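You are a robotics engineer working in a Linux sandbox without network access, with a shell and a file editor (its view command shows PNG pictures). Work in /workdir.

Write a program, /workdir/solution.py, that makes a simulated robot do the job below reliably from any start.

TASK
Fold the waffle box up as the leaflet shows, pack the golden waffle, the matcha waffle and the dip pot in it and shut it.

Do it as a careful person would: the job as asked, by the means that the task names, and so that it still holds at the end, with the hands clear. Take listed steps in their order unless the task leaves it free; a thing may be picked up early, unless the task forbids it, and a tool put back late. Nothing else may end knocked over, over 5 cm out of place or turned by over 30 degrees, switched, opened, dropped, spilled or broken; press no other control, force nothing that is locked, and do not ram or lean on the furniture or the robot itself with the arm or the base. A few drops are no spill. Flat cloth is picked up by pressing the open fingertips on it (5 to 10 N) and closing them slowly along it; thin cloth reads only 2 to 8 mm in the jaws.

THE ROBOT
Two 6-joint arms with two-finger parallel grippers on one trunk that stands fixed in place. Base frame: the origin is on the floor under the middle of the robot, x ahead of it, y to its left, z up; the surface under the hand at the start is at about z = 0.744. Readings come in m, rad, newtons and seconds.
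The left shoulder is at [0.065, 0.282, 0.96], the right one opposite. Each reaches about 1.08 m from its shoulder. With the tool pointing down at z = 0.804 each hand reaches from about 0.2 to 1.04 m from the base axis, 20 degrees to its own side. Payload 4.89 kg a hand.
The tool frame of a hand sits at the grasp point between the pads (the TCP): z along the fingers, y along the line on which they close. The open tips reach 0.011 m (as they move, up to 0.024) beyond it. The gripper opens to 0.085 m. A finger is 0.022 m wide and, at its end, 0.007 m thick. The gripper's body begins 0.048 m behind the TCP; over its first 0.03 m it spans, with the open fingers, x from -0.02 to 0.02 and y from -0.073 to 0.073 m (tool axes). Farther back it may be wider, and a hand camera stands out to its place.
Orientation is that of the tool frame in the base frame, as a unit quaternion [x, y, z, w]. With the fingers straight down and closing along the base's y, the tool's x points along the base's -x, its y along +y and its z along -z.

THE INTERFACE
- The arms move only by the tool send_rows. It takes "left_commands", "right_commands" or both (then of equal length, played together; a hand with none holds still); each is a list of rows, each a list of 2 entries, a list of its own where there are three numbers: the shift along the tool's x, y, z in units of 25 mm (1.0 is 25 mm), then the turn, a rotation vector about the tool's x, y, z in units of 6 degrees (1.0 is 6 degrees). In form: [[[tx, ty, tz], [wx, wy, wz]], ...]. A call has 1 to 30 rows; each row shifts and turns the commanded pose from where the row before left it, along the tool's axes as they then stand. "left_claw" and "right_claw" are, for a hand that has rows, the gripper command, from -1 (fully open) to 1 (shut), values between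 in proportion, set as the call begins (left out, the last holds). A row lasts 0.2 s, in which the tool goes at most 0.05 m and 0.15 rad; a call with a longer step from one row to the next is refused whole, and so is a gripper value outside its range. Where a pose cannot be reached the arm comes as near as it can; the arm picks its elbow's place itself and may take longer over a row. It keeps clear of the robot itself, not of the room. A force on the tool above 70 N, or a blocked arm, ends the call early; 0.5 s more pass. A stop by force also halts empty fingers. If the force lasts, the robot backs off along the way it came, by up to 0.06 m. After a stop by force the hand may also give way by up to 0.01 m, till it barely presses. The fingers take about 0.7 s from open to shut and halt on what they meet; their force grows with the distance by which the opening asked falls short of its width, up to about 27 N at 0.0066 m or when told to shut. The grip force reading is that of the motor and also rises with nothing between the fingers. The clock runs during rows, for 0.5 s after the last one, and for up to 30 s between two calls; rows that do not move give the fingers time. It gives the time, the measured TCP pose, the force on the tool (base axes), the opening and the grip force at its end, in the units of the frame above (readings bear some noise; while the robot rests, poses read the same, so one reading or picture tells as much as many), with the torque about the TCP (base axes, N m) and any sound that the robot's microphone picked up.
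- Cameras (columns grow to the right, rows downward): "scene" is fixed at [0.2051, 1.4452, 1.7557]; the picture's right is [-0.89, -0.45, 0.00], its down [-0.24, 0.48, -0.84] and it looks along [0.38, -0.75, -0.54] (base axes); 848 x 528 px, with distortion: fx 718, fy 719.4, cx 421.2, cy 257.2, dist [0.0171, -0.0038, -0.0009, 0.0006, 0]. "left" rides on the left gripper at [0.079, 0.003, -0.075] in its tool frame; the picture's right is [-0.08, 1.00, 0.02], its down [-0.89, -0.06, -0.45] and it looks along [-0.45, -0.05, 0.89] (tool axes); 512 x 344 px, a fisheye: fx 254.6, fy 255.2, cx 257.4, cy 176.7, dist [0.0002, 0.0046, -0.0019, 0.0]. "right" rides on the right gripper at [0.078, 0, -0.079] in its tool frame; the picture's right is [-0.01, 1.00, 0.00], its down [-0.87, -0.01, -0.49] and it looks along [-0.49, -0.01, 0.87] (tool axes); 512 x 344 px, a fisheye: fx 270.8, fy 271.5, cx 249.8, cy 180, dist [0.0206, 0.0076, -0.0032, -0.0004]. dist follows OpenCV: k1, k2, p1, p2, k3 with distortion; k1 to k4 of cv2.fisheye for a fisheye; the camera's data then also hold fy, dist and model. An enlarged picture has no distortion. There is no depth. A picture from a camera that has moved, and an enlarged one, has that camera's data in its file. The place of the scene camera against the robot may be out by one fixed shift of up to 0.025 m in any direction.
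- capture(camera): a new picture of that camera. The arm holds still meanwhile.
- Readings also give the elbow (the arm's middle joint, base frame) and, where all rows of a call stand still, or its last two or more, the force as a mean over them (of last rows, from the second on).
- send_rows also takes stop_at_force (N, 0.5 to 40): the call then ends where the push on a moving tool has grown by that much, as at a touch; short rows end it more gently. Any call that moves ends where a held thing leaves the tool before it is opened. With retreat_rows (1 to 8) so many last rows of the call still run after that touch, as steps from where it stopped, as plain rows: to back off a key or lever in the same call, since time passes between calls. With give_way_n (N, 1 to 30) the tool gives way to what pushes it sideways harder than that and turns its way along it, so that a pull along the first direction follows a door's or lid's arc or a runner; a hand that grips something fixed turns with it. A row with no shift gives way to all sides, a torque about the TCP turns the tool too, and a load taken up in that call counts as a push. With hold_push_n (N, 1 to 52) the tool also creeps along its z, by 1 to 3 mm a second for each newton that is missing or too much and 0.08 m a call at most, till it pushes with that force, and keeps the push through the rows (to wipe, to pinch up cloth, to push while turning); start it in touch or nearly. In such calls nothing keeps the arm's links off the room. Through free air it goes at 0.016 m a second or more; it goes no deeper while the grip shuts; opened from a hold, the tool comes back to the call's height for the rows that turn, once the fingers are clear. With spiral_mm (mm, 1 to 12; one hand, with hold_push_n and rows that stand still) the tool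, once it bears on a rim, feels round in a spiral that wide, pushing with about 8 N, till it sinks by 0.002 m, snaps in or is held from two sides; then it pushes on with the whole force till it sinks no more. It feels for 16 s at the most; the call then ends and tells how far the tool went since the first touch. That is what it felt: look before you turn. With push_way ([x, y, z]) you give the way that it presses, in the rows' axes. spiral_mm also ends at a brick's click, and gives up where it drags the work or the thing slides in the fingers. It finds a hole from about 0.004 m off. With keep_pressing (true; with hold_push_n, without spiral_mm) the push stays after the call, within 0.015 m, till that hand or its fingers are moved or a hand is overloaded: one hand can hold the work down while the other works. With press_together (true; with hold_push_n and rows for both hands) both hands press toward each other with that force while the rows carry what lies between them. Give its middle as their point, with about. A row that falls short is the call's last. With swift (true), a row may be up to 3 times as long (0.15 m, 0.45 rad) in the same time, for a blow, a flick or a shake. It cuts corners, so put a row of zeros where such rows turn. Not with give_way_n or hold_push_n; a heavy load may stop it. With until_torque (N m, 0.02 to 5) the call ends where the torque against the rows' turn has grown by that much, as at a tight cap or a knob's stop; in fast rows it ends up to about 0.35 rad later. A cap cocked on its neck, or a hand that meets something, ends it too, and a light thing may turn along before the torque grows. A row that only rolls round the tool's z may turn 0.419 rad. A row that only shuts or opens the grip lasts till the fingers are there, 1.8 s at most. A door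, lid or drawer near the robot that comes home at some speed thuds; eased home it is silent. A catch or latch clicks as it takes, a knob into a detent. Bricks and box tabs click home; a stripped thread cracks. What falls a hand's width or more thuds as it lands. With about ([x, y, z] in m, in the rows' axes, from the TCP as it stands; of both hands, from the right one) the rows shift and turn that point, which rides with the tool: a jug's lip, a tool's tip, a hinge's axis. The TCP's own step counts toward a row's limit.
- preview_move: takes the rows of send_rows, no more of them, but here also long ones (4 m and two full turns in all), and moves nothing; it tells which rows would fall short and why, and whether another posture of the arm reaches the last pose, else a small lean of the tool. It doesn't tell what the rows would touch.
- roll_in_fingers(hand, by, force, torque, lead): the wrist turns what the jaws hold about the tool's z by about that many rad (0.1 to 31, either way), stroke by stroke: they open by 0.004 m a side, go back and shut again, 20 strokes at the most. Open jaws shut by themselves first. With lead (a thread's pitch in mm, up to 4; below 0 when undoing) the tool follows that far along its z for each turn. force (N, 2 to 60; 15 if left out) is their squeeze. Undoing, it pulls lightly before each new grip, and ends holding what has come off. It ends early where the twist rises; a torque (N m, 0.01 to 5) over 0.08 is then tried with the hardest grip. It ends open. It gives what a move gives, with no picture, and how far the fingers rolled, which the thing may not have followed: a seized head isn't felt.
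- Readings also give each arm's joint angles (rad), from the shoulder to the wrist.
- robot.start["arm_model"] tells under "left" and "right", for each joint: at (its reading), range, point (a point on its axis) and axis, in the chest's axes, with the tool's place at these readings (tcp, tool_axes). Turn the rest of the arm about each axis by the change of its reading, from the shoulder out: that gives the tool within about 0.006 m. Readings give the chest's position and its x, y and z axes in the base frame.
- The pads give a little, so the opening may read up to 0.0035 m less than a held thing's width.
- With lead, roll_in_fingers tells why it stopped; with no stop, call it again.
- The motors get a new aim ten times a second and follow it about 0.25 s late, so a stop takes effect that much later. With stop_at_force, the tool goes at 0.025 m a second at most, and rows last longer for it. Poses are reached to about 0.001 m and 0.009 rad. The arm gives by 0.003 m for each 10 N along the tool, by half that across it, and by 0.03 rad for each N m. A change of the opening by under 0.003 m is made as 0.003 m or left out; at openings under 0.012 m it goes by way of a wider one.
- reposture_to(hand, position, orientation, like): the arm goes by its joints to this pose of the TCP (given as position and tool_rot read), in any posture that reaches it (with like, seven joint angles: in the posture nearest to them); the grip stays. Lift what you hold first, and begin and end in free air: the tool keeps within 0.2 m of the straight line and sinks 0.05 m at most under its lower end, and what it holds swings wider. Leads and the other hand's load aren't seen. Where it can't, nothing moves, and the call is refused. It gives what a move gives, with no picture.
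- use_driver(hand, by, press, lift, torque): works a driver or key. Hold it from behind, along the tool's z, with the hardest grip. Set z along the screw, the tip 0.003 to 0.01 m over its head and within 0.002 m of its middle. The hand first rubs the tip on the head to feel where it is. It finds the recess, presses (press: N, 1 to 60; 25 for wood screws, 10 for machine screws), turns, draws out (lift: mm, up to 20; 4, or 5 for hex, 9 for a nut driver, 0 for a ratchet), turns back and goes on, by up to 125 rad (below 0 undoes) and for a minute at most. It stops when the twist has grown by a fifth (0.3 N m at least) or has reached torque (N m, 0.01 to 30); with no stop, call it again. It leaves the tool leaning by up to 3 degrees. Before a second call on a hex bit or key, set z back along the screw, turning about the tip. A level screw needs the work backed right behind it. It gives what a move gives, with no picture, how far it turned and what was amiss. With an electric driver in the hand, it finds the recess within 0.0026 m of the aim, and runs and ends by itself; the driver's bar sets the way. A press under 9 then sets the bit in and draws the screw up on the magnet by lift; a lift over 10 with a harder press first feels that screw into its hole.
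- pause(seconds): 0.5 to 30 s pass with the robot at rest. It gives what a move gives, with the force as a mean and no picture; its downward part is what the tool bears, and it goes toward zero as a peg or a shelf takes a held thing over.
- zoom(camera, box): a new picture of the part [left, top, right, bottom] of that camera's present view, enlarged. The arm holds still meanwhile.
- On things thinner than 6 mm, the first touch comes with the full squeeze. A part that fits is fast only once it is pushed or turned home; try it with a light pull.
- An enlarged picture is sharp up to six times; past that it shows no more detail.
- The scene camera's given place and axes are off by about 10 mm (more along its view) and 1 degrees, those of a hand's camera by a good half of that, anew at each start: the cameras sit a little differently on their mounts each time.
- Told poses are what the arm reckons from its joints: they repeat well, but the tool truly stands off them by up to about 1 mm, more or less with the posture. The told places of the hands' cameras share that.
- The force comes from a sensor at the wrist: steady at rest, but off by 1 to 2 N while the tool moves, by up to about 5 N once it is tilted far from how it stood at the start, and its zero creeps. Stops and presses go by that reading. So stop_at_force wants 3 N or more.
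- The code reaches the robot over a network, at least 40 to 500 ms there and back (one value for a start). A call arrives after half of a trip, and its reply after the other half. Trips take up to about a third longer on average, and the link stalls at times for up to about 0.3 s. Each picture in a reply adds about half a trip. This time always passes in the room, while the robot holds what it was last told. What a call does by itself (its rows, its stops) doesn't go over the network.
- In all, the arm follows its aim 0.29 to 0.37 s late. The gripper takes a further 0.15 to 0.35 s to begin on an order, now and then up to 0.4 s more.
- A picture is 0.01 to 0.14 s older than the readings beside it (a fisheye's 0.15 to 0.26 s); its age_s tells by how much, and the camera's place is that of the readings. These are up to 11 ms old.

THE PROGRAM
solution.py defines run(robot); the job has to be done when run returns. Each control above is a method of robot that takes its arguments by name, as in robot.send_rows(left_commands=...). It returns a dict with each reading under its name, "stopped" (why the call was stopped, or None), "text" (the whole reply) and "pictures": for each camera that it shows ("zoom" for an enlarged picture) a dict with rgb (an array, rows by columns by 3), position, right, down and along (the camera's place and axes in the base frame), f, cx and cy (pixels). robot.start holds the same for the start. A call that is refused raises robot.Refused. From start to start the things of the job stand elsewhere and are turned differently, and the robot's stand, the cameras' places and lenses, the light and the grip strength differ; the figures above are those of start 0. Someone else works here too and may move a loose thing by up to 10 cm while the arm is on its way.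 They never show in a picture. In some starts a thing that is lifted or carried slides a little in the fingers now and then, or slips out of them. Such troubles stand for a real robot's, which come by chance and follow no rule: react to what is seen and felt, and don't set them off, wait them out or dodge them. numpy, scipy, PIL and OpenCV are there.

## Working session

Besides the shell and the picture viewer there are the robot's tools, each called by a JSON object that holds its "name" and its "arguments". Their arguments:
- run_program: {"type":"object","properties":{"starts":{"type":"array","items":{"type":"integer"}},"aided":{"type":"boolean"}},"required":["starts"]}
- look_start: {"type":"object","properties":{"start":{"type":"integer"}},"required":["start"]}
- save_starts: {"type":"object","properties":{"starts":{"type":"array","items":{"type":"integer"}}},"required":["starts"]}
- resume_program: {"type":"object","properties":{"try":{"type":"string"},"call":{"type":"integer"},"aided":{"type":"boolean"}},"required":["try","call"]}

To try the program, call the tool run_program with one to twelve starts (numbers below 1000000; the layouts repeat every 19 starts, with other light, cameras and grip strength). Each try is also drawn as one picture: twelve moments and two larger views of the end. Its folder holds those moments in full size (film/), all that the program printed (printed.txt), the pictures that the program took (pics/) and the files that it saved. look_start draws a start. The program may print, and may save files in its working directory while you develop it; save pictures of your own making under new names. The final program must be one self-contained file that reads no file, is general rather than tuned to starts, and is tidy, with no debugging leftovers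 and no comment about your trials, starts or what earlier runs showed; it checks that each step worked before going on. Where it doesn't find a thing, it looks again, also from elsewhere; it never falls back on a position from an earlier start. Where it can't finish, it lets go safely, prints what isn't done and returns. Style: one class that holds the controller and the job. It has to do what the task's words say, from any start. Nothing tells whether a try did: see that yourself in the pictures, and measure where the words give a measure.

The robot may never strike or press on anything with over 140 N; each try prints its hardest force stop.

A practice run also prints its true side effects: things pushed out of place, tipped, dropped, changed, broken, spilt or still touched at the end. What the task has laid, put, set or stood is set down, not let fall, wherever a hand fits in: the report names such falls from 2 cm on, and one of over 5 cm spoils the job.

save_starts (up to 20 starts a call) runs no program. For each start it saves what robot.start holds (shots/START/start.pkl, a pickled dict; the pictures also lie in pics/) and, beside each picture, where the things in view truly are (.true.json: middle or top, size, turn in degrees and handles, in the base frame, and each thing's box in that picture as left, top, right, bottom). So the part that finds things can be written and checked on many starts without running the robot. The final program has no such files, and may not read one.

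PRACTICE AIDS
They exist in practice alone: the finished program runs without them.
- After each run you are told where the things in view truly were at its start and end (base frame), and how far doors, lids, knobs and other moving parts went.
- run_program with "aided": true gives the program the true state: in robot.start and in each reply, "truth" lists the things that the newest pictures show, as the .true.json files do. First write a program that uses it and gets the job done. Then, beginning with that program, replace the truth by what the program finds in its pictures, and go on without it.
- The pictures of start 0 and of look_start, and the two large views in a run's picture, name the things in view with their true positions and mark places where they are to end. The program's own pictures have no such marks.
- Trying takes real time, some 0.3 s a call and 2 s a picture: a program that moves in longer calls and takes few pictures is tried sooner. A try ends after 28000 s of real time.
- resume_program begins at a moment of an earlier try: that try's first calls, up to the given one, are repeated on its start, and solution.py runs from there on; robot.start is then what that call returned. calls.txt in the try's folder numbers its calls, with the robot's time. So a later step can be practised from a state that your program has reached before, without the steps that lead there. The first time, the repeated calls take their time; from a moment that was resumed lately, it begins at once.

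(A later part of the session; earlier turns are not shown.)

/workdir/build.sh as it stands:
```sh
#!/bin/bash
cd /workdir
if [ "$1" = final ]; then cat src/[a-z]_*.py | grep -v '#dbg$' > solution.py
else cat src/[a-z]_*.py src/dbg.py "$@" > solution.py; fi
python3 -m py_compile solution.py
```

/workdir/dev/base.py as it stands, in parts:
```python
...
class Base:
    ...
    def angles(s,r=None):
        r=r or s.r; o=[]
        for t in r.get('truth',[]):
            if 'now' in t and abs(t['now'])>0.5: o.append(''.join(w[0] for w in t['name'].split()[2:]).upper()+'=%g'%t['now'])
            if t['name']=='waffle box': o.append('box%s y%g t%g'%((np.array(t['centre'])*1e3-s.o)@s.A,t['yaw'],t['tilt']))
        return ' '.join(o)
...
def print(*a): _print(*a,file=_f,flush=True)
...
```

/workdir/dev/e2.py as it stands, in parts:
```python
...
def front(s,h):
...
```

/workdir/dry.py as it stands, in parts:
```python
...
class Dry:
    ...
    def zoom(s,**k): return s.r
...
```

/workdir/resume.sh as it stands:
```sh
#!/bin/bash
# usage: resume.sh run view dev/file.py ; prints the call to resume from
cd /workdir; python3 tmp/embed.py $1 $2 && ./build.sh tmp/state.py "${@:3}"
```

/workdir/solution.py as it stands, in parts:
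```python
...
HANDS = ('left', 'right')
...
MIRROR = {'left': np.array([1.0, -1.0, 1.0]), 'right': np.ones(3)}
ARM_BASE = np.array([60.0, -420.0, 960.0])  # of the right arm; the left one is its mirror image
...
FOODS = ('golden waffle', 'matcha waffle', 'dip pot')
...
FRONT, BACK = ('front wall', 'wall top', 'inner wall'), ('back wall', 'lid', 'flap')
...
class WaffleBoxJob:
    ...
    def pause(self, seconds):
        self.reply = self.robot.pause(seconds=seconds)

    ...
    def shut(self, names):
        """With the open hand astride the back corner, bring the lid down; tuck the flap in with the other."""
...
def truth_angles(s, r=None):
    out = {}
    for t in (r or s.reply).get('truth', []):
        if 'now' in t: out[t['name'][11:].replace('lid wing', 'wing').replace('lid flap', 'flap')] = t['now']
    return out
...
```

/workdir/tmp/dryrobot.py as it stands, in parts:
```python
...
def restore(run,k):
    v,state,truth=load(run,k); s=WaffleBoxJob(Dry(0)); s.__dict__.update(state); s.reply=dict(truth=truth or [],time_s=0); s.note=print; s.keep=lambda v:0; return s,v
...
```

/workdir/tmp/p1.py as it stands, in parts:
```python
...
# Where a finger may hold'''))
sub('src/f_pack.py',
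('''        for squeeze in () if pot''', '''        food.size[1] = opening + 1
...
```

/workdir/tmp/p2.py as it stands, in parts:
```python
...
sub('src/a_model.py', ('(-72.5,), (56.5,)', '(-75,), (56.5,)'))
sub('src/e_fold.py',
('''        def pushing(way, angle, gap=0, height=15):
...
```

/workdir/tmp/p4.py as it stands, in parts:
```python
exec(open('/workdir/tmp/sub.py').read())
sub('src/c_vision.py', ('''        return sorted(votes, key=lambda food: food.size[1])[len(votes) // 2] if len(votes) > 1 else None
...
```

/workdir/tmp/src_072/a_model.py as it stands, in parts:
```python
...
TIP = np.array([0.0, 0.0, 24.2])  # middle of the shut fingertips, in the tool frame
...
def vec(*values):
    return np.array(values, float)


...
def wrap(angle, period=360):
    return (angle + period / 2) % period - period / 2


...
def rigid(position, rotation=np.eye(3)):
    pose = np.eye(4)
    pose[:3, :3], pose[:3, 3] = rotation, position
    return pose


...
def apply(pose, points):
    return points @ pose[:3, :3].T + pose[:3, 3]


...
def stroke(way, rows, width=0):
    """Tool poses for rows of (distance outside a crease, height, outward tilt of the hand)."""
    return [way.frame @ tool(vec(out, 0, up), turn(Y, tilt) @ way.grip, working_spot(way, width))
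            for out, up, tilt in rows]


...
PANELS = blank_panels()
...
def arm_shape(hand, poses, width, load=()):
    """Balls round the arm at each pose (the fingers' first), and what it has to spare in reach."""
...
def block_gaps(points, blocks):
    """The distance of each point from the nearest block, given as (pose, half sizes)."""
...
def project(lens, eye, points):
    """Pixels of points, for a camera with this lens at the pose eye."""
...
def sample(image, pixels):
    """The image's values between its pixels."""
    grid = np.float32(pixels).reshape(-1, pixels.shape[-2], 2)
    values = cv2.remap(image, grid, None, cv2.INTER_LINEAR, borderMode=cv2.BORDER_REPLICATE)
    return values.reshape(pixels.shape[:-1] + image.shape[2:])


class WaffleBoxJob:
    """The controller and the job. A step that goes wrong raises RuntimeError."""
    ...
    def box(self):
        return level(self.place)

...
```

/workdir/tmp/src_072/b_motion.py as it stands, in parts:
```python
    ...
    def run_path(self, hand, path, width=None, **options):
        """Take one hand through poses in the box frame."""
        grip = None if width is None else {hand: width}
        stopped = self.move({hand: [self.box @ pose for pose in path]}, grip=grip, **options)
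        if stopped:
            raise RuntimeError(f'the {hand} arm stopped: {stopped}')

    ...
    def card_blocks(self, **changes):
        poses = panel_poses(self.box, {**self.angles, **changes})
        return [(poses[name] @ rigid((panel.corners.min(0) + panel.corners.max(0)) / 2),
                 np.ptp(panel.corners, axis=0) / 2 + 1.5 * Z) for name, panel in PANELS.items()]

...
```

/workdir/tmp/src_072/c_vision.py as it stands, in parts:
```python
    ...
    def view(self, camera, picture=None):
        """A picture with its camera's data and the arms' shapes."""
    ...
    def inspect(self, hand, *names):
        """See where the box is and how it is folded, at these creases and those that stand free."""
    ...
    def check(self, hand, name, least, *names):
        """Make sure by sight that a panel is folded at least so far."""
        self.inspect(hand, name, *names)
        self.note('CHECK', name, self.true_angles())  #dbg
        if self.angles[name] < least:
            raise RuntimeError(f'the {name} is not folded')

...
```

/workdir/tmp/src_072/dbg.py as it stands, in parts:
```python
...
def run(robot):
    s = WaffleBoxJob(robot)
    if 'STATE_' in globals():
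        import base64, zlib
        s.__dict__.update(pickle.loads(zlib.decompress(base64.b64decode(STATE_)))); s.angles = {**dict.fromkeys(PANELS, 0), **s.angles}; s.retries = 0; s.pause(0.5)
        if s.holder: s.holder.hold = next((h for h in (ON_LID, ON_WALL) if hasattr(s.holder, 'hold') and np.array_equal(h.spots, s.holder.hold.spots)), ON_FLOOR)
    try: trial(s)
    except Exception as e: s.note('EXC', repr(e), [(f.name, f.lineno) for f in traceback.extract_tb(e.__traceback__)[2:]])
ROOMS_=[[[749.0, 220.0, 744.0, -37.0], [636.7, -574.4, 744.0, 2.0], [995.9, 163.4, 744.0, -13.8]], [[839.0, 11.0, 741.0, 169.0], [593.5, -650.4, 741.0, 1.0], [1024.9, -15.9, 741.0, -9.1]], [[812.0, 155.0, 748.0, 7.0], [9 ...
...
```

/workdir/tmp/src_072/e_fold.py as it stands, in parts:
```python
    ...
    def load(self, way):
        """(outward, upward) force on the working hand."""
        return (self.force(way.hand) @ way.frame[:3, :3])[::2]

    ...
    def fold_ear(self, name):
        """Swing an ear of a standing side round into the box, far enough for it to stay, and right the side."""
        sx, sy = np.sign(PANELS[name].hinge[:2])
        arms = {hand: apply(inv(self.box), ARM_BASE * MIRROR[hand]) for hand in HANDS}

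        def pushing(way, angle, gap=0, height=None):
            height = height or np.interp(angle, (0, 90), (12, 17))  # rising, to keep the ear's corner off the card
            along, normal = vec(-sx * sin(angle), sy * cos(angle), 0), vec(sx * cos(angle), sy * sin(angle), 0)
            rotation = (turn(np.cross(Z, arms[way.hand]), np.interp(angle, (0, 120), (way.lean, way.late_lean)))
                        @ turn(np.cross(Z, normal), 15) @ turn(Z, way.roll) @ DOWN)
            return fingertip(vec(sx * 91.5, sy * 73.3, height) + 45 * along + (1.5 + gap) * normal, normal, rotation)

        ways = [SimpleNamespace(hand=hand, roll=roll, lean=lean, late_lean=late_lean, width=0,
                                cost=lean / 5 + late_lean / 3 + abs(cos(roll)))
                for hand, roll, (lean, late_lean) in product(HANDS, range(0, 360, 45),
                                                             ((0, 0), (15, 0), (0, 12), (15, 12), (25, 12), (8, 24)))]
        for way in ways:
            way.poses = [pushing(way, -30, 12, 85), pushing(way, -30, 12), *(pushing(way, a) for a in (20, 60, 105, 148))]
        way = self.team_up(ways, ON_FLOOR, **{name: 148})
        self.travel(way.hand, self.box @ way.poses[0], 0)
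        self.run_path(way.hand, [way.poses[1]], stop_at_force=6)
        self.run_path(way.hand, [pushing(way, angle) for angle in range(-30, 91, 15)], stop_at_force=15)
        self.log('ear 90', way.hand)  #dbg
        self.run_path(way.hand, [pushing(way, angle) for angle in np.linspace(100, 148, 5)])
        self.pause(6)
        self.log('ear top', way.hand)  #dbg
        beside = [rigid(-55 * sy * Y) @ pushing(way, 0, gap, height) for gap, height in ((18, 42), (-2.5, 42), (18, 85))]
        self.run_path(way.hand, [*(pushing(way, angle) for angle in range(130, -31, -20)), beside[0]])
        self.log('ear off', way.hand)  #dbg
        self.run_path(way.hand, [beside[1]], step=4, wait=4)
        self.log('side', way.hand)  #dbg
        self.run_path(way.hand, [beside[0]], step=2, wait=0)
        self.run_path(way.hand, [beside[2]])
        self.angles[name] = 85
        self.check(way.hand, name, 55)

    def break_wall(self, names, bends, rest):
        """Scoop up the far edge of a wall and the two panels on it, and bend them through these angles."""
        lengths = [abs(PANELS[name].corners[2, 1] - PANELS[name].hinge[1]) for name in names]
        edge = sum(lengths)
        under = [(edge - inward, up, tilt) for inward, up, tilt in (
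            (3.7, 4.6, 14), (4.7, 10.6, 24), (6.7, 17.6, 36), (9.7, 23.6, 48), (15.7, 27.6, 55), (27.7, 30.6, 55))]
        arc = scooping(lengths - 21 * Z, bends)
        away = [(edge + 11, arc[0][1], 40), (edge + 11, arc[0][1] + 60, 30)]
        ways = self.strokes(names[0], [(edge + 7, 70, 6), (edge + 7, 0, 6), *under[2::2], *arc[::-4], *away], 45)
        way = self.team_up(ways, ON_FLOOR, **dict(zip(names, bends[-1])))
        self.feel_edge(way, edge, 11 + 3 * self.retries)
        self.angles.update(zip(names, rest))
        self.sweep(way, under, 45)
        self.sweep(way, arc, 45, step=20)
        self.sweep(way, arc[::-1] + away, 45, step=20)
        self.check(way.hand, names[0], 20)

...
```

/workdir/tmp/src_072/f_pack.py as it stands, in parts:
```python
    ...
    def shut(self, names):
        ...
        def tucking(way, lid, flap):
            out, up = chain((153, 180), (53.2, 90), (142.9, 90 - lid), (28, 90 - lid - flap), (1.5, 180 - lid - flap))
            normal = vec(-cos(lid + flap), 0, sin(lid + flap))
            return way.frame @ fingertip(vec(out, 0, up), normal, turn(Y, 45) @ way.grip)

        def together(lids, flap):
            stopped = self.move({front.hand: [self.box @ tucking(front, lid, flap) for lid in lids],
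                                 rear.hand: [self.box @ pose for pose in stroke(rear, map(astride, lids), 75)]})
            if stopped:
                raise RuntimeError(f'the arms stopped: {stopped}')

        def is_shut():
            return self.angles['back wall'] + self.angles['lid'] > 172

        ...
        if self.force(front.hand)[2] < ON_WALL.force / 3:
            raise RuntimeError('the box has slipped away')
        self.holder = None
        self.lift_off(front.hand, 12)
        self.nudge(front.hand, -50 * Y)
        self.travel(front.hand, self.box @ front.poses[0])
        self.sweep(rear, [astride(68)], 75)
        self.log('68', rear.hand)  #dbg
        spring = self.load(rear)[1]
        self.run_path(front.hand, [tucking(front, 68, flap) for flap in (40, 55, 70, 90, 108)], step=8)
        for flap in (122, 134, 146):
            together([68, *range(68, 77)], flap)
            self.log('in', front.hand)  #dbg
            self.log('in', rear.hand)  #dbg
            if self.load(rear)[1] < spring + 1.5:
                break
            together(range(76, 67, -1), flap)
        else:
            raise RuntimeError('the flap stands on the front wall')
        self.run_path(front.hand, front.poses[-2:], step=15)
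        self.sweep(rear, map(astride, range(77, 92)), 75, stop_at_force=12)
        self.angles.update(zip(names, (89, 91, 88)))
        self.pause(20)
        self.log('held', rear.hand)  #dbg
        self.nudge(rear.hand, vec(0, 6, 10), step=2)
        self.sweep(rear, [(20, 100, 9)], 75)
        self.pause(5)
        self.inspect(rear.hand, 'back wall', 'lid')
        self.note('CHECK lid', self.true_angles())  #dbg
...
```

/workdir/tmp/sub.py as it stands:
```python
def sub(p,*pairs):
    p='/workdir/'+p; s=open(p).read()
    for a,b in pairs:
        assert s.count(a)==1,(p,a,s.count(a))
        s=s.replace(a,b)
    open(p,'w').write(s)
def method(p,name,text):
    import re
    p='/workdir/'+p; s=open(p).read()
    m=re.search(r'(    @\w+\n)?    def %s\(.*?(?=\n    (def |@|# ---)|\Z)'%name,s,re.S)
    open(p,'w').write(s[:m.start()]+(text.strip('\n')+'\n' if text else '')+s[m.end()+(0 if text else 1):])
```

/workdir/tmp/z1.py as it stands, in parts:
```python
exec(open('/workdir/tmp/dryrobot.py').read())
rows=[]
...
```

View /workdir/tmp/sheet.png

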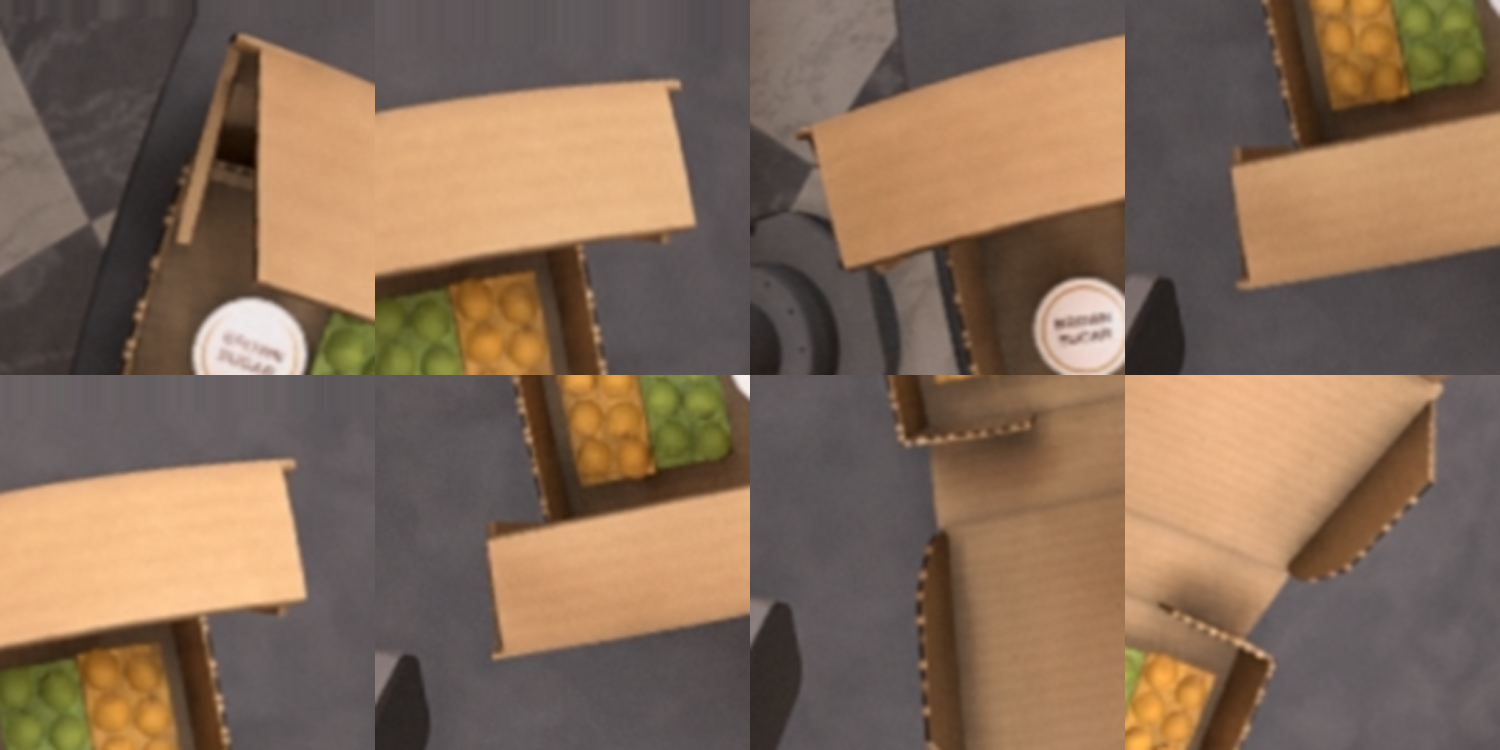

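```bash
cd /workdir && grep -E "view|STEP|team|slide" runs/072_start159/log.txt | awk '$1>460 && $1<940' | tr '\n' ';' | cut -c1-1200; cat tmp/embed.py; python3 - <<'E'
exec(open('/workdir/tmp/dryrobot.py').read())
rows=[]
for k in range(27,39):
    s,v=restore('072_start159',k)
    g=np.stack(np.meshgrid(np.linspace(-110,0,250),np.linspace(120,30,205),[3.]),-1)[:,:,0]
    im=sample(np.uint8(v.rgb[...,::-1]).copy(),project(v.lens, v.eye, apply(s.box,g)))
    cv2.putText(im,str(k),(5,20),0,.6,(0,0,255),2); rows.append(im)
cv2.imwrite('sheet.png',np.vstack([np.hstack(rows[i:i+6]) for i in range(0,len(rows),6)]))
E
```

```text
462 view 26 left;508 view 27 left;508 STEP fold_ear right front ear;523 slide left room 25 cost 0;535 view 28 left;560 view 29 left;560 team left room 23 cost 0 hold 1;587 view 30 left;628 view 31 left;628 STEP fold_ear left front ear;649 slide left room 25 cost 0;659 view 32 left;686 view 33 left;686 team right room 25 cost 10 hold 1;716 view 34 right;755 view 35 right;755 STEP break_wall ('front wall', 'wall top', 'inner wall');755 team left room 25 cost 0 hold 1;804 view 36 left;830 view 37 left;830 STEP roll_front ('front wall', 'wall top', 'inner wall');830 team left room 19 cost 8 hold 1;861 view 38 left;926 view 39 left;938 STEP break_wall ('back wall', 'lid', 'flap');938 team left room 25 cost 0 hold 1;
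import sys,pickle,base64,zlib,glob,numpy as np
run,k=sys.argv[1],int(sys.argv[2])
ld=lambda k:pickle.load(open(f'/workdir/runs/{run}/view%03d.pkl'%k,'rb'))
st=ld(k)[1]
start=run.split('start')[1].split('_')[0]; st['lens']={}
for f in sorted(glob.glob(f'/workdir/runs/*_start{start}/view00[12].pkl')):
    v=pickle.load(open(f,'rb'))[0]; st['lens'][v['camera']]={**v['lens'],'rgb':np.zeros_like(v['lens']['rgb'])}
open('/workdir/tmp/state.py','w').write('STATE_=%r\n'%base64.b64encode(zlib.compress(pickle.dumps(st))).decode())
caps=[l.split()[0] for l in open(f'/workdir/runs/{run}/calls.txt') if 'capture' in l]
n=max(int(f[-7:-4]) for f in glob.glob(f'/workdir/runs/{run}/view*.pkl'))
print('resume',run,'call',caps[len(caps)-n+k-1])
```

View /workdir/tmp/sheet.png

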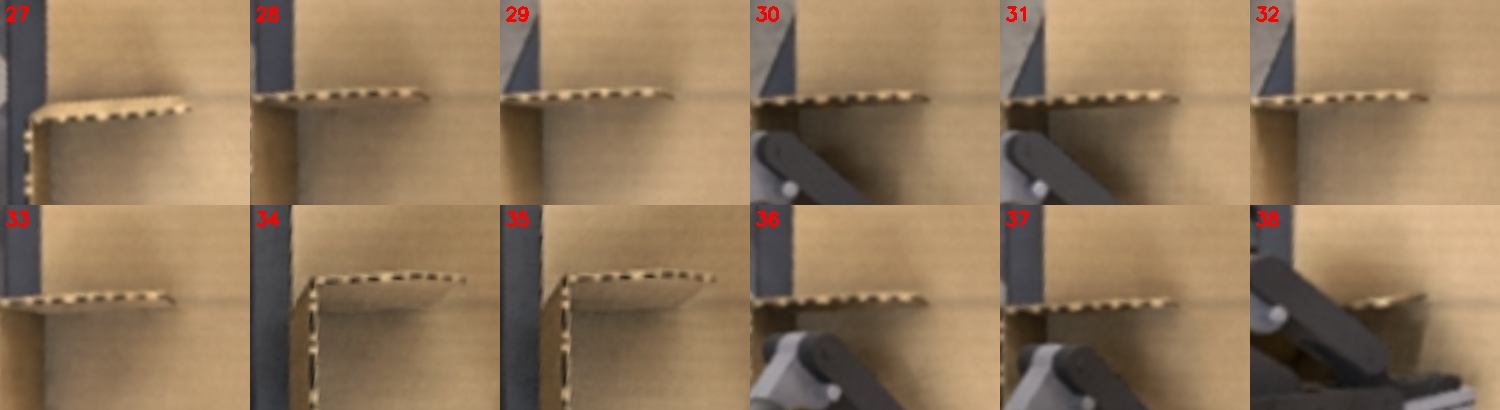

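```bash
cd /workdir && awk '$1>=830 && $1<=965' runs/072_start159/log.txt | grep -v " sw " | cut -c1-140; python3 - <<'E'
exec(open('/workdir/tmp/dryrobot.py').read())
rows=[]
for k in (38,39,40):
    s,v=restore('072_start159',k)
    P=inv(s.box)@s.aim['right']; print(k,'tip',apply(P,TIP),'z',P[:3,2]*100,'x',P[:3,0]*100, s.angles['left back ear'], s.place)
    P=rigid((8-apply(P,TIP)[2])*Z)@P
    sh=arm_shape('right',s.box@P,0); b=dict(zip(PANELS,s.card_blocks(**{'left back ear':86})))
    print((block_gaps(sh.centres,[b['left back ear']])-sh.radii)[0,:20])
    g=np.stack(np.meshgrid(np.linspace(-120,30,450),np.linspace(130,-20,450),[3.]),-1)[:,:,0]
    im=sample(np.uint8(v.rgb[...,::-1]).copy(),project(v.lens, v.eye, apply(s.box,g))); rows.append(im)
cv2.imwrite('sheet.png',np.hstack(rows))
E
```

```text
830 view 37 left
830 box 0.78 0.79 0.79 0.78  FW 31/? IW 14/?
830 CHECK front wall 
830 STEP roll_front ('front wall', 'wall top', 'inner wall')
830 team left room 19 cost 8 hold 1
856 press r at [-15.9  35.8   8.1] err [ 2.6  3.  32.9] F [-2.7 -0.9 47.3] w0.0  
861 view 38 left
861 box 0.72 0.79 0.79 0.79  FW 37/? IW 26/?
864 press r at [-16.  36.   8.] err [ 2.7  3.1 29.3] F [-1.2 -0.3 42.6] w0.0  
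871 resync left [-0.2  0.6 -1.7] 0.013
926 view 39 left
926 box 0.78 0.74 0.77 0.78  FW 91/?
926 CHECK front wall 
936 >> ['heard: click, click']
938 STEP break_wall ('back wall', 'lid', 'flap')
938 team left room 25 cost 0 hold 1
945 resync left [ 1.8  1.5 -0.3] 0.007
952 resync right [-1.5  1.4 -0.1] 0.002
963 press r at [-17.6   4.2   8.2] err [ 2.8  0.6 32. ] F [-0.1 -0.6 47.7] w0.0  
38 tip [-19.3  32.7 -25.3] z [ 50.    0.  -86.6] x [-86.6  -0.  -50. ] 78.57248076435394 [563.2 447.8 732.   39. ]
[36.  39.2 42.7 28.1 23.2 18.7 42.1 58.8 77.3  8.4  4.4 18.  44.9 23.3 82.8 70.1 43.7 58.  55.9 56.7]
39 tip [-19.4  32.9 -21.7] z [ 50.    0.1 -86.6] x [-86.6  -0.2 -50. ] 78.57248076435394 [563.4 447.6 732.   38.9]
[35.7 39.  42.5 27.8 23.  18.5 42.  58.6 77.1  8.2  4.3 18.  44.8 23.3 82.8 70.  43.7 58.  55.9 56.8]
40 tip [-21.2   3.3 -24.2] z [ 43.3  25.  -86.6] x [-75.  -43.3 -50. ] 78.57248076435394 [567.2 442.9 732.   37. ]
[ 66.6  73.1  79.8  59.3  58.8  58.2  83.  102.1 122.6  52.5  45.8  43.9  91.8  64.1 108.4  95.5  86.8  99.6 118.3 124.2]
```

View /workdir/tmp/sheet.png

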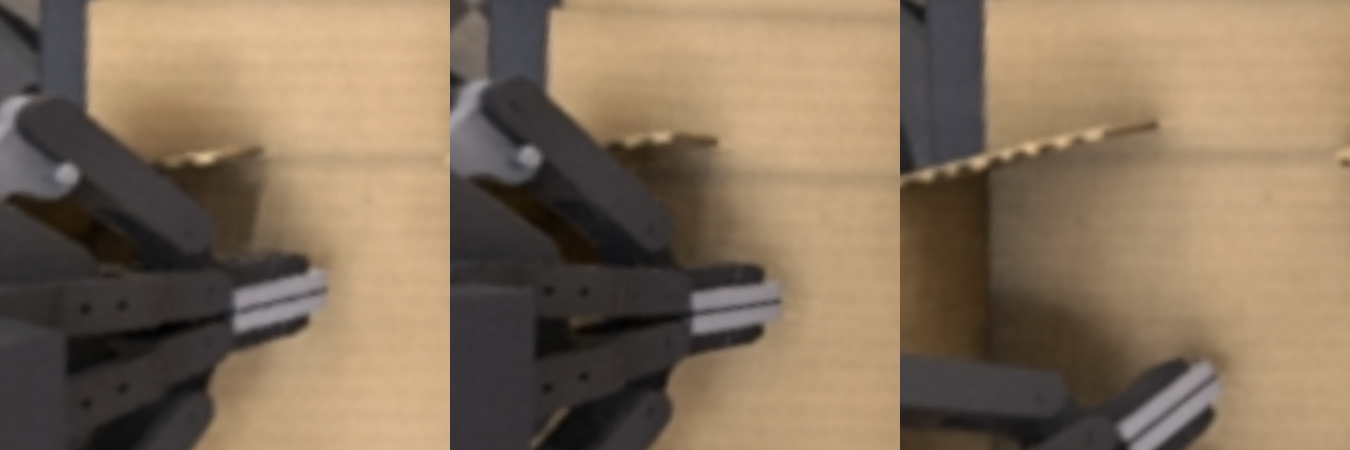

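```bash
cd /workdir
python3 - <<'E'
exec(open('/workdir/tmp/sub.py').read())
sub('src/e_fold.py',
("""        arms = {hand: apply(inv(self.box), ARM_BASE * MIRROR[hand]) for hand in HANDS}
""","""        top, seconds, rest = (153, 12, 90) if sy > 0 else (148, 6, 85)
        arms = {hand: apply(inv(self.box), ARM_BASE * MIRROR[hand]) for hand in HANDS}
"""),
("for a in (20, 60, 105, 148))]","for a in (20, 60, 105, top))]"),
("**{name: 148})","**{name: top})"),
("""np.linspace(100, 148, 5)])
        self.pause(6)""","""np.linspace(100, top, 5)])
        self.pause(seconds)"""),
("""        self.angles[name] = 85
        self.check(way.hand, name, 55)
""","""        self.angles[name] = rest
        self.check(way.hand, name, 55)
        self.angles[name] = rest
"""),
("""        lengths = [abs(PANELS[name].corners[2, 1]""","""        if self.retries and self.angles[names[0]] < 6 < self.angles[names[0]] + self.angles[names[1]]:
            for side in HANDS:  # the wall stayed flat while the card behind it bent: an ear stands on it
                self.fold_ear(f'{side} {names[0].split()[0]} ear')
        lengths = [abs(PANELS[name].corners[2, 1]"""))
E
cat > dev/x13.py <<'E'
def trial(s):
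    global VERBOSE; VERBOSE = True
    s.clicks = 2; s.carried = None; s.subject = BACK
    s.inspect('left', 'back wall', 'lid'); s.note(truth_angles(s))
    for n in FOODS: s.note(s.food_error(n, s.box))
    _sw = s.sweep
    def sweep(way, rows, width=0, **o):
        rows = list(rows)
        if 'stop_at_force' in o and len(rows) > 10:
            for k in range(0, len(rows), 3): _sw(way, rows[k:k+3], width, **o)
            s.note(truth_angles(s), s.box_error())
            for n in FOODS: s.note(s.food_error(n, s.box))
            s.view('right'); s.view('scene')
            p = project(s.lens['scene'], s.view('scene').eye, apply(s.box, np.array([[0, 0, 30.]])))[0]
            s.robot.zoom(camera='scene', box=[int(p[0]-80), int(p[1]-50), int(p[0]+80), int(p[1]+50)])
        else: _sw(way, rows, width, **o)
    s.sweep = sweep
    s.shut(BACK)
E
sed -n '/def view/,/^$/p' src/c_vision.py; ./resume.sh 072_start163 96 dev/x13.py && python3 -c "import ast;ast.parse(open('solution.py').read())"
```

```text
    def view(self, camera, picture=None):
        """A picture with its camera's data and the arms' shapes."""
        picture = picture or self.robot.capture(camera=camera)['pictures'][camera]
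        axes = np.column_stack([picture['right'], picture['down'], picture['along']])
        told = rigid(1000 * np.array(picture['position']), Rotation.from_matrix(axes).as_matrix())
        if camera in HANDS:
            self.lens[camera], self.mount[camera] = picture, inv(self.pose(camera)) @ told
        view = SimpleNamespace(camera=camera, lens=picture, told=told, eye=told @ self.trim[camera],
                               rgb=np.float32(picture['rgb']), arms=[self.shape(hand) for hand in HANDS])
        self.keep(view)  #dbg
        return view

resume 072_start163 call 968
```

```bash
cd /workdir && python3 - <<'E'
exec(open('/workdir/tmp/sub.py').read())
sub('dev/x13.py',("""            s.view('right'); s.view('scene')
            p = project(s.lens['scene'], s.view('scene').eye,""","""            s.view('right'); s.view('left'); v = s.view('scene'); s.note(truth_angles(s))
            p = project(v.lens, v.eye,"""))
E
./resume.sh 072_start163 96 dev/x13.py
```

```text
resume 072_start163 call 968
```

{"name": "resume_program", "arguments": {"try": "072_start163", "call": 968, "aided": true}}

```text
start 163: the program ran to its end; ended at 2511 s after 23 calls; force stops 0; side effects: waffle box lid is still touched; picture: runs/073_start163/film.png
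truly, at the start (base frame, m): waffle box middle [0.76, 0.197, 0.735], turned 12.0 degrees; golden waffle middle [0.673, -0.162, 0.743], turned 104.0 degrees; waffle box inside top [0.76, 0.199, 0.736], turned 12.0 degrees; matcha waffle middle [0.763, -0.077, 0.743], turned 111.0 degrees; dip pot middle [1.067, -0.292, 0.745], turned -13.0 degrees; waffle box left back ear middle [0.624, 0.274, 0.735], turned to 0.0 degrees (shut 90.0, open 0.0); waffle box left lid wing middle [0.614, 0.376, 0.735], turned to 0.0 degrees (shut 90.0, open 0.0); waffle box left side middle [0.645, 0.173, 0.735], turned to -0.0 degrees (shut 90.0, open 0.0); waffle box back wall middle [0.74, 0.298, 0.735], turned to -0.0 degrees (shut 90.0, open 0.0); waffle box lid middle [0.72, 0.394, 0.735], turned to 0.0 degrees (shut 90.0, open 0.0); waffle box lid flap middle [0.701, 0.486, 0.735], turned to 0.0 degrees (shut 90.0, open 0.0); waffle box left front ear middle [0.666, 0.073, 0.735], turned to -0.0 degrees (shut 90.0, open 0.0); waffle box right back ear middle [0.855, 0.321, 0.735], turned to 0.0 degrees (shut 90.0, open 0.0); waffle box right lid wing middle [0.824, 0.419, 0.735], turned to 0.0 degrees (shut 90.0, open 0.0); waffle box front wall middle [0.781, 0.096, 0.735], turned to -0.0 degrees (shut 90.0, open 0.0); waffle box right side middle [0.876, 0.221, 0.735], turned to -0.0 degrees (shut 90.0, open 0.0)
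truly, at the end (base frame, m): waffle box middle [0.691, 0.102, 0.735], turned 11.0 degrees; golden waffle middle [0.745, 0.118, 0.746], turned 101.0 degrees; waffle box inside top [0.691, 0.104, 0.736], turned 11.0 degrees; matcha waffle middle [0.702, 0.108, 0.746], turned 101.0 degrees; dip pot middle [0.649, 0.098, 0.748], turned 7.0 degrees; waffle box lid middle [0.69, 0.109, 0.788], turned to 91.8 degrees (shut 90.0, open 0.0); waffle box back wall middle [0.676, 0.179, 0.761], turned to 87.6 degrees (shut 90.0, open 0.0); waffle box right back ear middle [0.738, 0.186, 0.762], turned to 89.4 degrees (shut 90.0, open 0.0); waffle box left back ear middle [0.616, 0.162, 0.761], turned to 89.5 degrees (shut 90.0, open 0.0); waffle box left lid wing middle [0.606, 0.089, 0.768], turned to 93.9 degrees (shut 90.0, open 0.0); waffle box right lid wing middle [0.776, 0.123, 0.768], turned to 88.9 degrees (shut 90.0, open 0.0); waffle box wall top middle [0.705, 0.03, 0.788], turned to 82.7 degrees (shut 90.0, open 0.0); waffle box right side middle [0.781, 0.12, 0.761], turned to 89.4 degrees (shut 90.0, open 0.0); waffle box left side middle [0.601, 0.085, 0.761], turned to 89.8 degrees (shut 90.0, open 0.0); waffle box lid flap middle [0.704, 0.038, 0.767], turned to 87.9 degrees (shut 90.0, open 0.0); waffle box inner wall middle [0.704, 0.034, 0.762], turned to 96.5 degrees (shut 90.0, open 0.0)
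truly, parts that move: waffle box left back ear turns from 90 (shut) to 0 (open) degrees: 0 at the start, -38.4 to 145 on the way, 89.5 at the end; waffle box left lid wing turns from 90 (shut) to 0 (open) degrees: 0 at the start, 0 to 159.2 on the way, 93.9 at the end; waffle box left side turns from 90 (shut) to 0 (open) degrees: -0 at the start, -0 to 149.1 on the way, 89.8 at the end; waffle box back wall turns from 90 (shut) to 0 (open) degrees: -0 at the start, -0 to 90.5 on the way, 87.6 at the end; waffle box lid turns from 90 (shut) to 0 (open) degrees: 0 at the start, -0.1 to 91.8 on the way, 91.8 at the end; waffle box lid flap turns from 90 (shut) to 0 (open) degrees: 0 at the start, 0 to 112.9 on the way, 87.9 at the end; waffle box left front ear turns from 90 (shut) to 0 (open) degrees: -0 at the start, -38.4 to 145.4 on the way, 89.6 at the end; waffle box right back ear turns from 90 (shut) to 0 (open) degrees: 0 at the start, -40 to 145.6 on the way, 89.4 at the end
```

```bash
cd /workdir; cut -c1-420 runs/073_start163/log.txt | sed 's/ H \[.*//' | grep -v view
```

```text
2462 box 0.50 0.49 0.47 0.50 true-est [ 1.4 -2.4 -0.6] yaw -0.3 t0 BW 34/? L 9/11
2470 box 0.61 0.59 0.59 0.61 true-est [ 1.6 -0.6 -0.6] yaw -0.3 t0 BW 34/32 L 10/?
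2470 {'wall top': 82.6, 'inner wall': 96.5, 'front wall': 89.5, 'left front ear': 89.6, 'right front ear': 89.6, 'left side': 89.8, 'right side': 89.4, 'left back ear': 85.2, 'right back ear': 85.5, 'back wall': 32.4, 'right wing': 88.9}
2470 g: true-est [57.3  2.6  1.9] yaw 90 t0 [95 45 20]
2470 m: true-est [13.1  1.2  1.9] yaw 90 t0 [95 45 20]
2470 d: true-est [-40.8   1.8   1.9] yaw -4 t0 [49 49 24]
2470 team left room 25 cost 0 hold 0
2470 press r at [ -0.5 -66.   62.1] err [ 0.6 -0.1  7.1] F [-0.7  1.2 18. ] w0.0 BW=32.4 FW=89.5 IW=96.5 LBE=85.2 LFE=89.6 LS=89.8 RBE=85.5 RFE=89.6 RLW=88.9 RS=89.4 WT=82.6 true-est [ 1.6 -0.6 -0.6] yaw -0.3 t0
2488  sw l [ 2.3 45.1] F [1.5 0.1] BW=90.4 LBE=89.9 LLW=94.4 L=50.7 LF=50.2 RBE=89.9
2488 55 r at [ -0.6 -66.2  62.1] err [ 0.5 -0.3  7.1] F [ 0.7 -1.1 17.4] w0.0  true-est [ 1.4 -1.6 -0.6] yaw -0.3 t0
2495  sw l [ 2.6 45.4] F [1.4 1.5] L=60.9
2495 68 l at [ 0.5 42.1 56.5] err [0.4 0.8 1.2] F [0.9 1.4 1.5] w75.7  true-est [ 1.2 -7.6 -0.6] yaw -0.3 t0
2501 in r at [ -0.5 -65.4  63.1] err [-0.5  0.   4.3] F [-0.2 -0.9 11. ] w0.0 L=72.7 LF=109.8 true-est [ 1.2  2.6 -0.6] yaw -0.3 t0
2501 in l at [ 1.1 41.8 52.4] err [1.1 1.7 2.1] F [0.6 3.1 2.7] w75.7  true-est [ 1.2  2.6 -0.6] yaw -0.3 t0
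2505  sw l [ 2.9 44.2] F [1.6 0.3] BW=87.7 L=79.3 LF=94.7
2506  sw l [ 2.8 45.1] F [1.5 1.6] BW=86.8 L=82.8 LF=92.9
2508  sw l [ 3.  44.6] F [1.4 0.5] L=85.7 LF=91.9
2509  sw l [ 2.8 44.9] F [0.8 0.6] L=88.4 LF=90.5
2511  sw l [ 2.4 44. ] F [ 0.5 -0.3] BW=87.6 L=91.8 LF=87.9
2511 {'lid': 91.8, 'back wall': 87.6, 'right back ear': 89.4, 'left back ear': 89.5, 'left wing': 93.9, 'right wing': 88.9, 'wall top': 82.7, 'right side': 89.4, 'left side': 89.8, 'flap': 87.9, 'inner wall': 96.5} true-est [ 0.4 -1.4 -0.6] yaw -0.3 t0
2511 g: true-est [56.5  3.8  1.9] yaw 90 t0 [95 45 20]
2511 m: true-est [12.3  2.4  1.9] yaw 90 t0 [95 45 20]
2511 d: true-est [-41.6   2.9   1.9] yaw -4 t0 [49 49 24]
```

```bash
cd /workdir
python3 - <<'E'
exec(open('/workdir/tmp/sub.py').read())
t=open('src/f_pack.py').read()
a=t.index("        def together(lids, flap):"); b=t.index("        def is_shut():")
t=t[:a]+t[b:]
a=t.index("        spring = self.load(rear)[1]"); b=t.index("        self.run_path(front.hand, front.poses[-2:], step=15)")
t=t[:a]+"""        self.run_path(front.hand, [tucking(front, 68, flap) for flap in (40, 55, 70, 90, 108)], step=8)
        # The finger follows the flap down to the wall's top, and stays there till the flap is well inside.
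        lids, flap = [68, *range(68, 84)], 122 + 5 * self.retries
        guiding = [rigid(-2.5 * max(lid - 79, 0) * Y) @ tucking(front, min(lid, 76), flap) for lid in lids]
        stopped = self.move({front.hand: self.box @ guiding, rear.hand: self.box @ stroke(rear, map(astride, lids), 75)})
        self.log('in', front.hand)  #dbg
        self.log('in', rear.hand)  #dbg
        if stopped:
            raise RuntimeError(f'the arms stopped: {stopped}')
"""+t[b:]
t=t.replace("map(astride, range(77, 92))","map(astride, range(84, 92))")
open('src/f_pack.py','w').write(t)
E
cat > dev/x13.py <<'E'
def trial(s):
    global VERBOSE; VERBOSE = True
    s.clicks = 2; s.carried = None; s.subject = BACK
    s.place[:3] += s.box[:3, :3] @ vec(*OFF)
    s.note(s.box_error())
    _mv = s.move
    def move(paths, *a, **o):
        if len(paths) < 2: return _mv(paths, *a, **o)
        for i, j in ((0, 10), (10, 13), (13, 15), (15, 17)):
            r = _mv({h: p[i:j] for h, p in paths.items()}, *a, **o)
            for h in paths: s.log('at %d' % (66 + j), h)
        return r
    s.move = move
    s.shut(BACK)
OFF = 0, 0, 1.5
E
./resume.sh 072_start163 96 dev/x13.py
```

```text
resume 072_start163 call 968
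```

{"name": "resume_program", "arguments": {"try": "072_start163", "call": 968, "aided": true}}

```text
start 163: the program ran to its end; ended at 2533 s after 23 calls; force stops 0; side effects: none; picture: runs/074_start163/film.png
truly, at the start (base frame, m): waffle box middle [0.76, 0.197, 0.735], turned 12.0 degrees; golden waffle middle [0.673, -0.162, 0.743], turned 104.0 degrees; waffle box inside top [0.76, 0.199, 0.736], turned 12.0 degrees; matcha waffle middle [0.763, -0.077, 0.743], turned 111.0 degrees; dip pot middle [1.067, -0.292, 0.745], turned -13.0 degrees; waffle box left back ear middle [0.624, 0.274, 0.735], turned to 0.0 degrees (shut 90.0, open 0.0); waffle box left lid wing middle [0.614, 0.376, 0.735], turned to 0.0 degrees (shut 90.0, open 0.0); waffle box left side middle [0.645, 0.173, 0.735], turned to -0.0 degrees (shut 90.0, open 0.0); waffle box back wall middle [0.74, 0.298, 0.735], turned to -0.0 degrees (shut 90.0, open 0.0); waffle box lid middle [0.72, 0.394, 0.735], turned to 0.0 degrees (shut 90.0, open 0.0); waffle box lid flap middle [0.701, 0.486, 0.735], turned to 0.0 degrees (shut 90.0, open 0.0); waffle box left front ear middle [0.666, 0.073, 0.735], turned to -0.0 degrees (shut 90.0, open 0.0); waffle box right back ear middle [0.855, 0.321, 0.735], turned to 0.0 degrees (shut 90.0, open 0.0); waffle box right lid wing middle [0.824, 0.419, 0.735], turned to 0.0 degrees (shut 90.0, open 0.0); waffle box front wall middle [0.781, 0.096, 0.735], turned to -0.0 degrees (shut 90.0, open 0.0); waffle box right side middle [0.876, 0.221, 0.735], turned to -0.0 degrees (shut 90.0, open 0.0)
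truly, at the end (base frame, m): waffle box wall top middle [0.706, 0.031, 0.788], turned to 82.9 degrees (shut 90.0, open 0.0); waffle box front wall middle [0.706, 0.028, 0.761], turned to 89.5 degrees (shut 90.0, open 0.0); waffle box lid flap middle [0.704, 0.039, 0.771], turned to 88.9 degrees (shut 90.0, open 0.0); waffle box inner wall middle [0.705, 0.035, 0.762], turned to 96.3 degrees (shut 90.0, open 0.0); waffle box lid middle [0.69, 0.11, 0.79], turned to 90.6 degrees (shut 90.0, open 0.0); waffle box back wall middle [0.677, 0.179, 0.761], turned to 87.5 degrees (shut 90.0, open 0.0); waffle box right lid wing middle [0.777, 0.123, 0.77], turned to 88.9 degrees (shut 90.0, open 0.0); waffle box right side middle [0.782, 0.12, 0.761], turned to 89.4 degrees (shut 90.0, open 0.0); waffle box left lid wing middle [0.607, 0.09, 0.77], turned to 94.2 degrees (shut 90.0, open 0.0); waffle box left side middle [0.602, 0.086, 0.761], turned to 89.8 degrees (shut 90.0, open 0.0); waffle box leaflet middle [1.131, 0.029, 0.866], turned -94.0 degrees
truly, parts that move: waffle box left back ear turns from 90 (shut) to 0 (open) degrees: 0 at the start, 0 to 90 on the way, 89.5 at the end; waffle box left lid wing turns from 90 (shut) to 0 (open) degrees: 0 at the start, 0 to 94.4 on the way, 94.2 at the end; waffle box left side turns from 90 (shut) to 0 (open) degrees: -0 at the start, -0 to 89.8 on the way, 89.8 at the end; waffle box back wall turns from 90 (shut) to 0 (open) degrees: -0 at the start, -0 to 90.5 on the way, 87.5 at the end; waffle box lid turns from 90 (shut) to 0 (open) degrees: 0 at the start, 0 to 90.6 on the way, 90.6 at the end; waffle box lid flap turns from 90 (shut) to 0 (open) degrees: 0 at the start, 0 to 108.1 on the way, 88.9 at the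 end; waffle box left front ear turns from 90 (shut) to 0 (open) degrees: -0 at the start, -0 to -0 on the way, -0 at the end; waffle box right back ear turns from 90 (shut) to 0 (open) degrees: 0 at the start, 0 to 90 on the way, 89.4 at the end
```

```bash
cd /workdir; cut -c1-220 runs/074_start163/log.txt | sed 's/ H \[.*//' | grep -v "view\|press"
```

```text
2460 true-est [ 1.5 -1.6 -2.1] yaw -0.4 t0
2460 team left room 25 cost 0 hold 0
2478  sw l [ 2.6 44.9] F [ 1.8 -0.2] BW=89.7 LBE=89.6 L=51.1 RBE=89.6 RLW=88.9
2478 55 r at [ -0.2 -66.1  60.6] err [ 0.9 -0.2  7.1] F [ 0.3 -0.1 17.7] w0.0  true-est [ 1.5 -1.6 -2.1] yaw -0.4 t0
2485  sw l [ 2.8 45. ] F [1.4 1. ] BW=90.5 L=60.8
2485 68 l at [ 1.1 42.3 56.1] err [1.  1.  0.8] F [1.1 1.4 1. ] w75.7  true-est [ 1.5 -6.7 -2.1] yaw -0.4 t0
2491 at 76 r at [ -0.4 -66.1  60.5] err [-0.3 -0.7  1.7] F [-1.3 -4.2  7.1] w0.0 FW=90.4 L=71.8 LF=108.1 true-est [ 1.5  3.5 -2.1] yaw -0.4 t0
2491 at 76 l at [ 1.5 41.4 51.3] err [1.4 1.4 1. ] F [0.3 3.7 2. ] w75.7  true-est [ 1.5  3.5 -2.1] yaw -0.4 t0
2493 at 79 r at [ -0.3 -66.5  60.2] err [-0.2 -1.   1.5] F [-0.4 -4.   6.1] w0.0 L=74.5 true-est [ 1.5  3.5 -2.1] yaw -0.4 t0
2493 at 79 l at [ 1.3 41.9 50.1] err [1.3 2.1 1.8] F [1.1 4.1 3.7] w75.7  true-est [ 1.5  3.5 -2.1] yaw -0.4 t0
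2494 at 81 r at [ -1.  -70.3  58. ] err [-0.8  0.2 -0.7] F [ 0.7 -3.1  1. ] w0.0 FW=89.5 L=76.4 LF=98.9 true-est [ 0.5  3.7 -2.1] yaw -0.4 t0
2494 at 81 l at [ 0.9 41.9 48.5] err [0.9 2.1 1.5] F [-0.3  4.8  3.1] w76.0  true-est [ 0.5  3.7 -2.1] yaw -0.4 t0
2495 at 83 r at [ -0.5 -74.6  57.7] err [-0.4  0.9 -1. ] F [0.  0.5 0.3] w0.0 BW=89.6 L=80.1 LF=96.3 true-est [ 1.3  2.5 -2.1] yaw -0.4 t0
2495 at 83 l at [ 1.1 41.2 46.4] err [1.  1.4 0.7] F [1.7 2.1 1.3] w75.7  true-est [ 1.3  2.5 -2.1] yaw -0.4 t0
2495 in r at [ -0.5 -74.6  57.7] err [-0.4  0.9 -1. ] F [0.  0.5 0.3] w0.0  true-est [ 1.3  2.5 -2.1] yaw -0.4 t0
2495 in l at [ 1.1 41.2 46.4] err [1.  1.4 0.7] F [1.7 2.1 1.3] w75.7  true-est [ 1.3  2.5 -2.1] yaw -0.4 t0
2500  sw l [ 2.7 44.5] F [1.  0.3] BW=87.5 L=90.6 LF=88.9
2520 held l at [ 1.3 40.7 40.8] err [1.3 0.8 0.4] F [1.9 0.8 0.1] w75.1  true-est [ 1.7 -0.6 -2.1] yaw -0.4 t0
2524  sw l [ 21.2 100.5] F [ 0.9 -1.2] 
```

```bash
cd /workdir && cat dev/x5.py; python3 - <<'E'
exec(open('/workdir/tmp/sub.py').read())
sub('src/e_fold.py',("""        arms = {hand: apply(inv(self.box), ARM_BASE""","""        if getattr(self, 'slack', 0) and sy > 0 and self.subject == name: top, seconds = 132, 6  #dbg
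        arms = {hand: apply(inv(self.box), ARM_BASE"""))
E
cat > dev/x14.py <<'E'
def trial(s):
    global VERBOSE; VERBOSE = False
    survey = s.survey
    def marked():
        survey()
        s.slack = min(norm(s.place[:2] - ROOMS_[k][0][:2]) + abs(wrap(s.place[3] - ROOMS_[k][0][3])) for k in (0, 1, 7)) < 12
        s.note('slack', s.slack)
    WaffleBoxJob.survey = lambda _: marked()
    s.run()
E
./build.sh dev/x14.py && cat tmp/smoke.py && python3 tmp/smoke.py
```

```text
def trial(s):
    s.run()
exec(open('/workdir/tmp/dryrobot.py').read())
class Stop(BaseException): pass
class D(Dry):
    def send_rows(s,**k):
        if s.calls>4: raise Stop
        return Dry.send_rows(s,**k)
try: run(D(0)); print('ENDED EARLY')
except Stop: print('smoke ok')
os.system('rm -f view0*.pkl')
smoke ok
```

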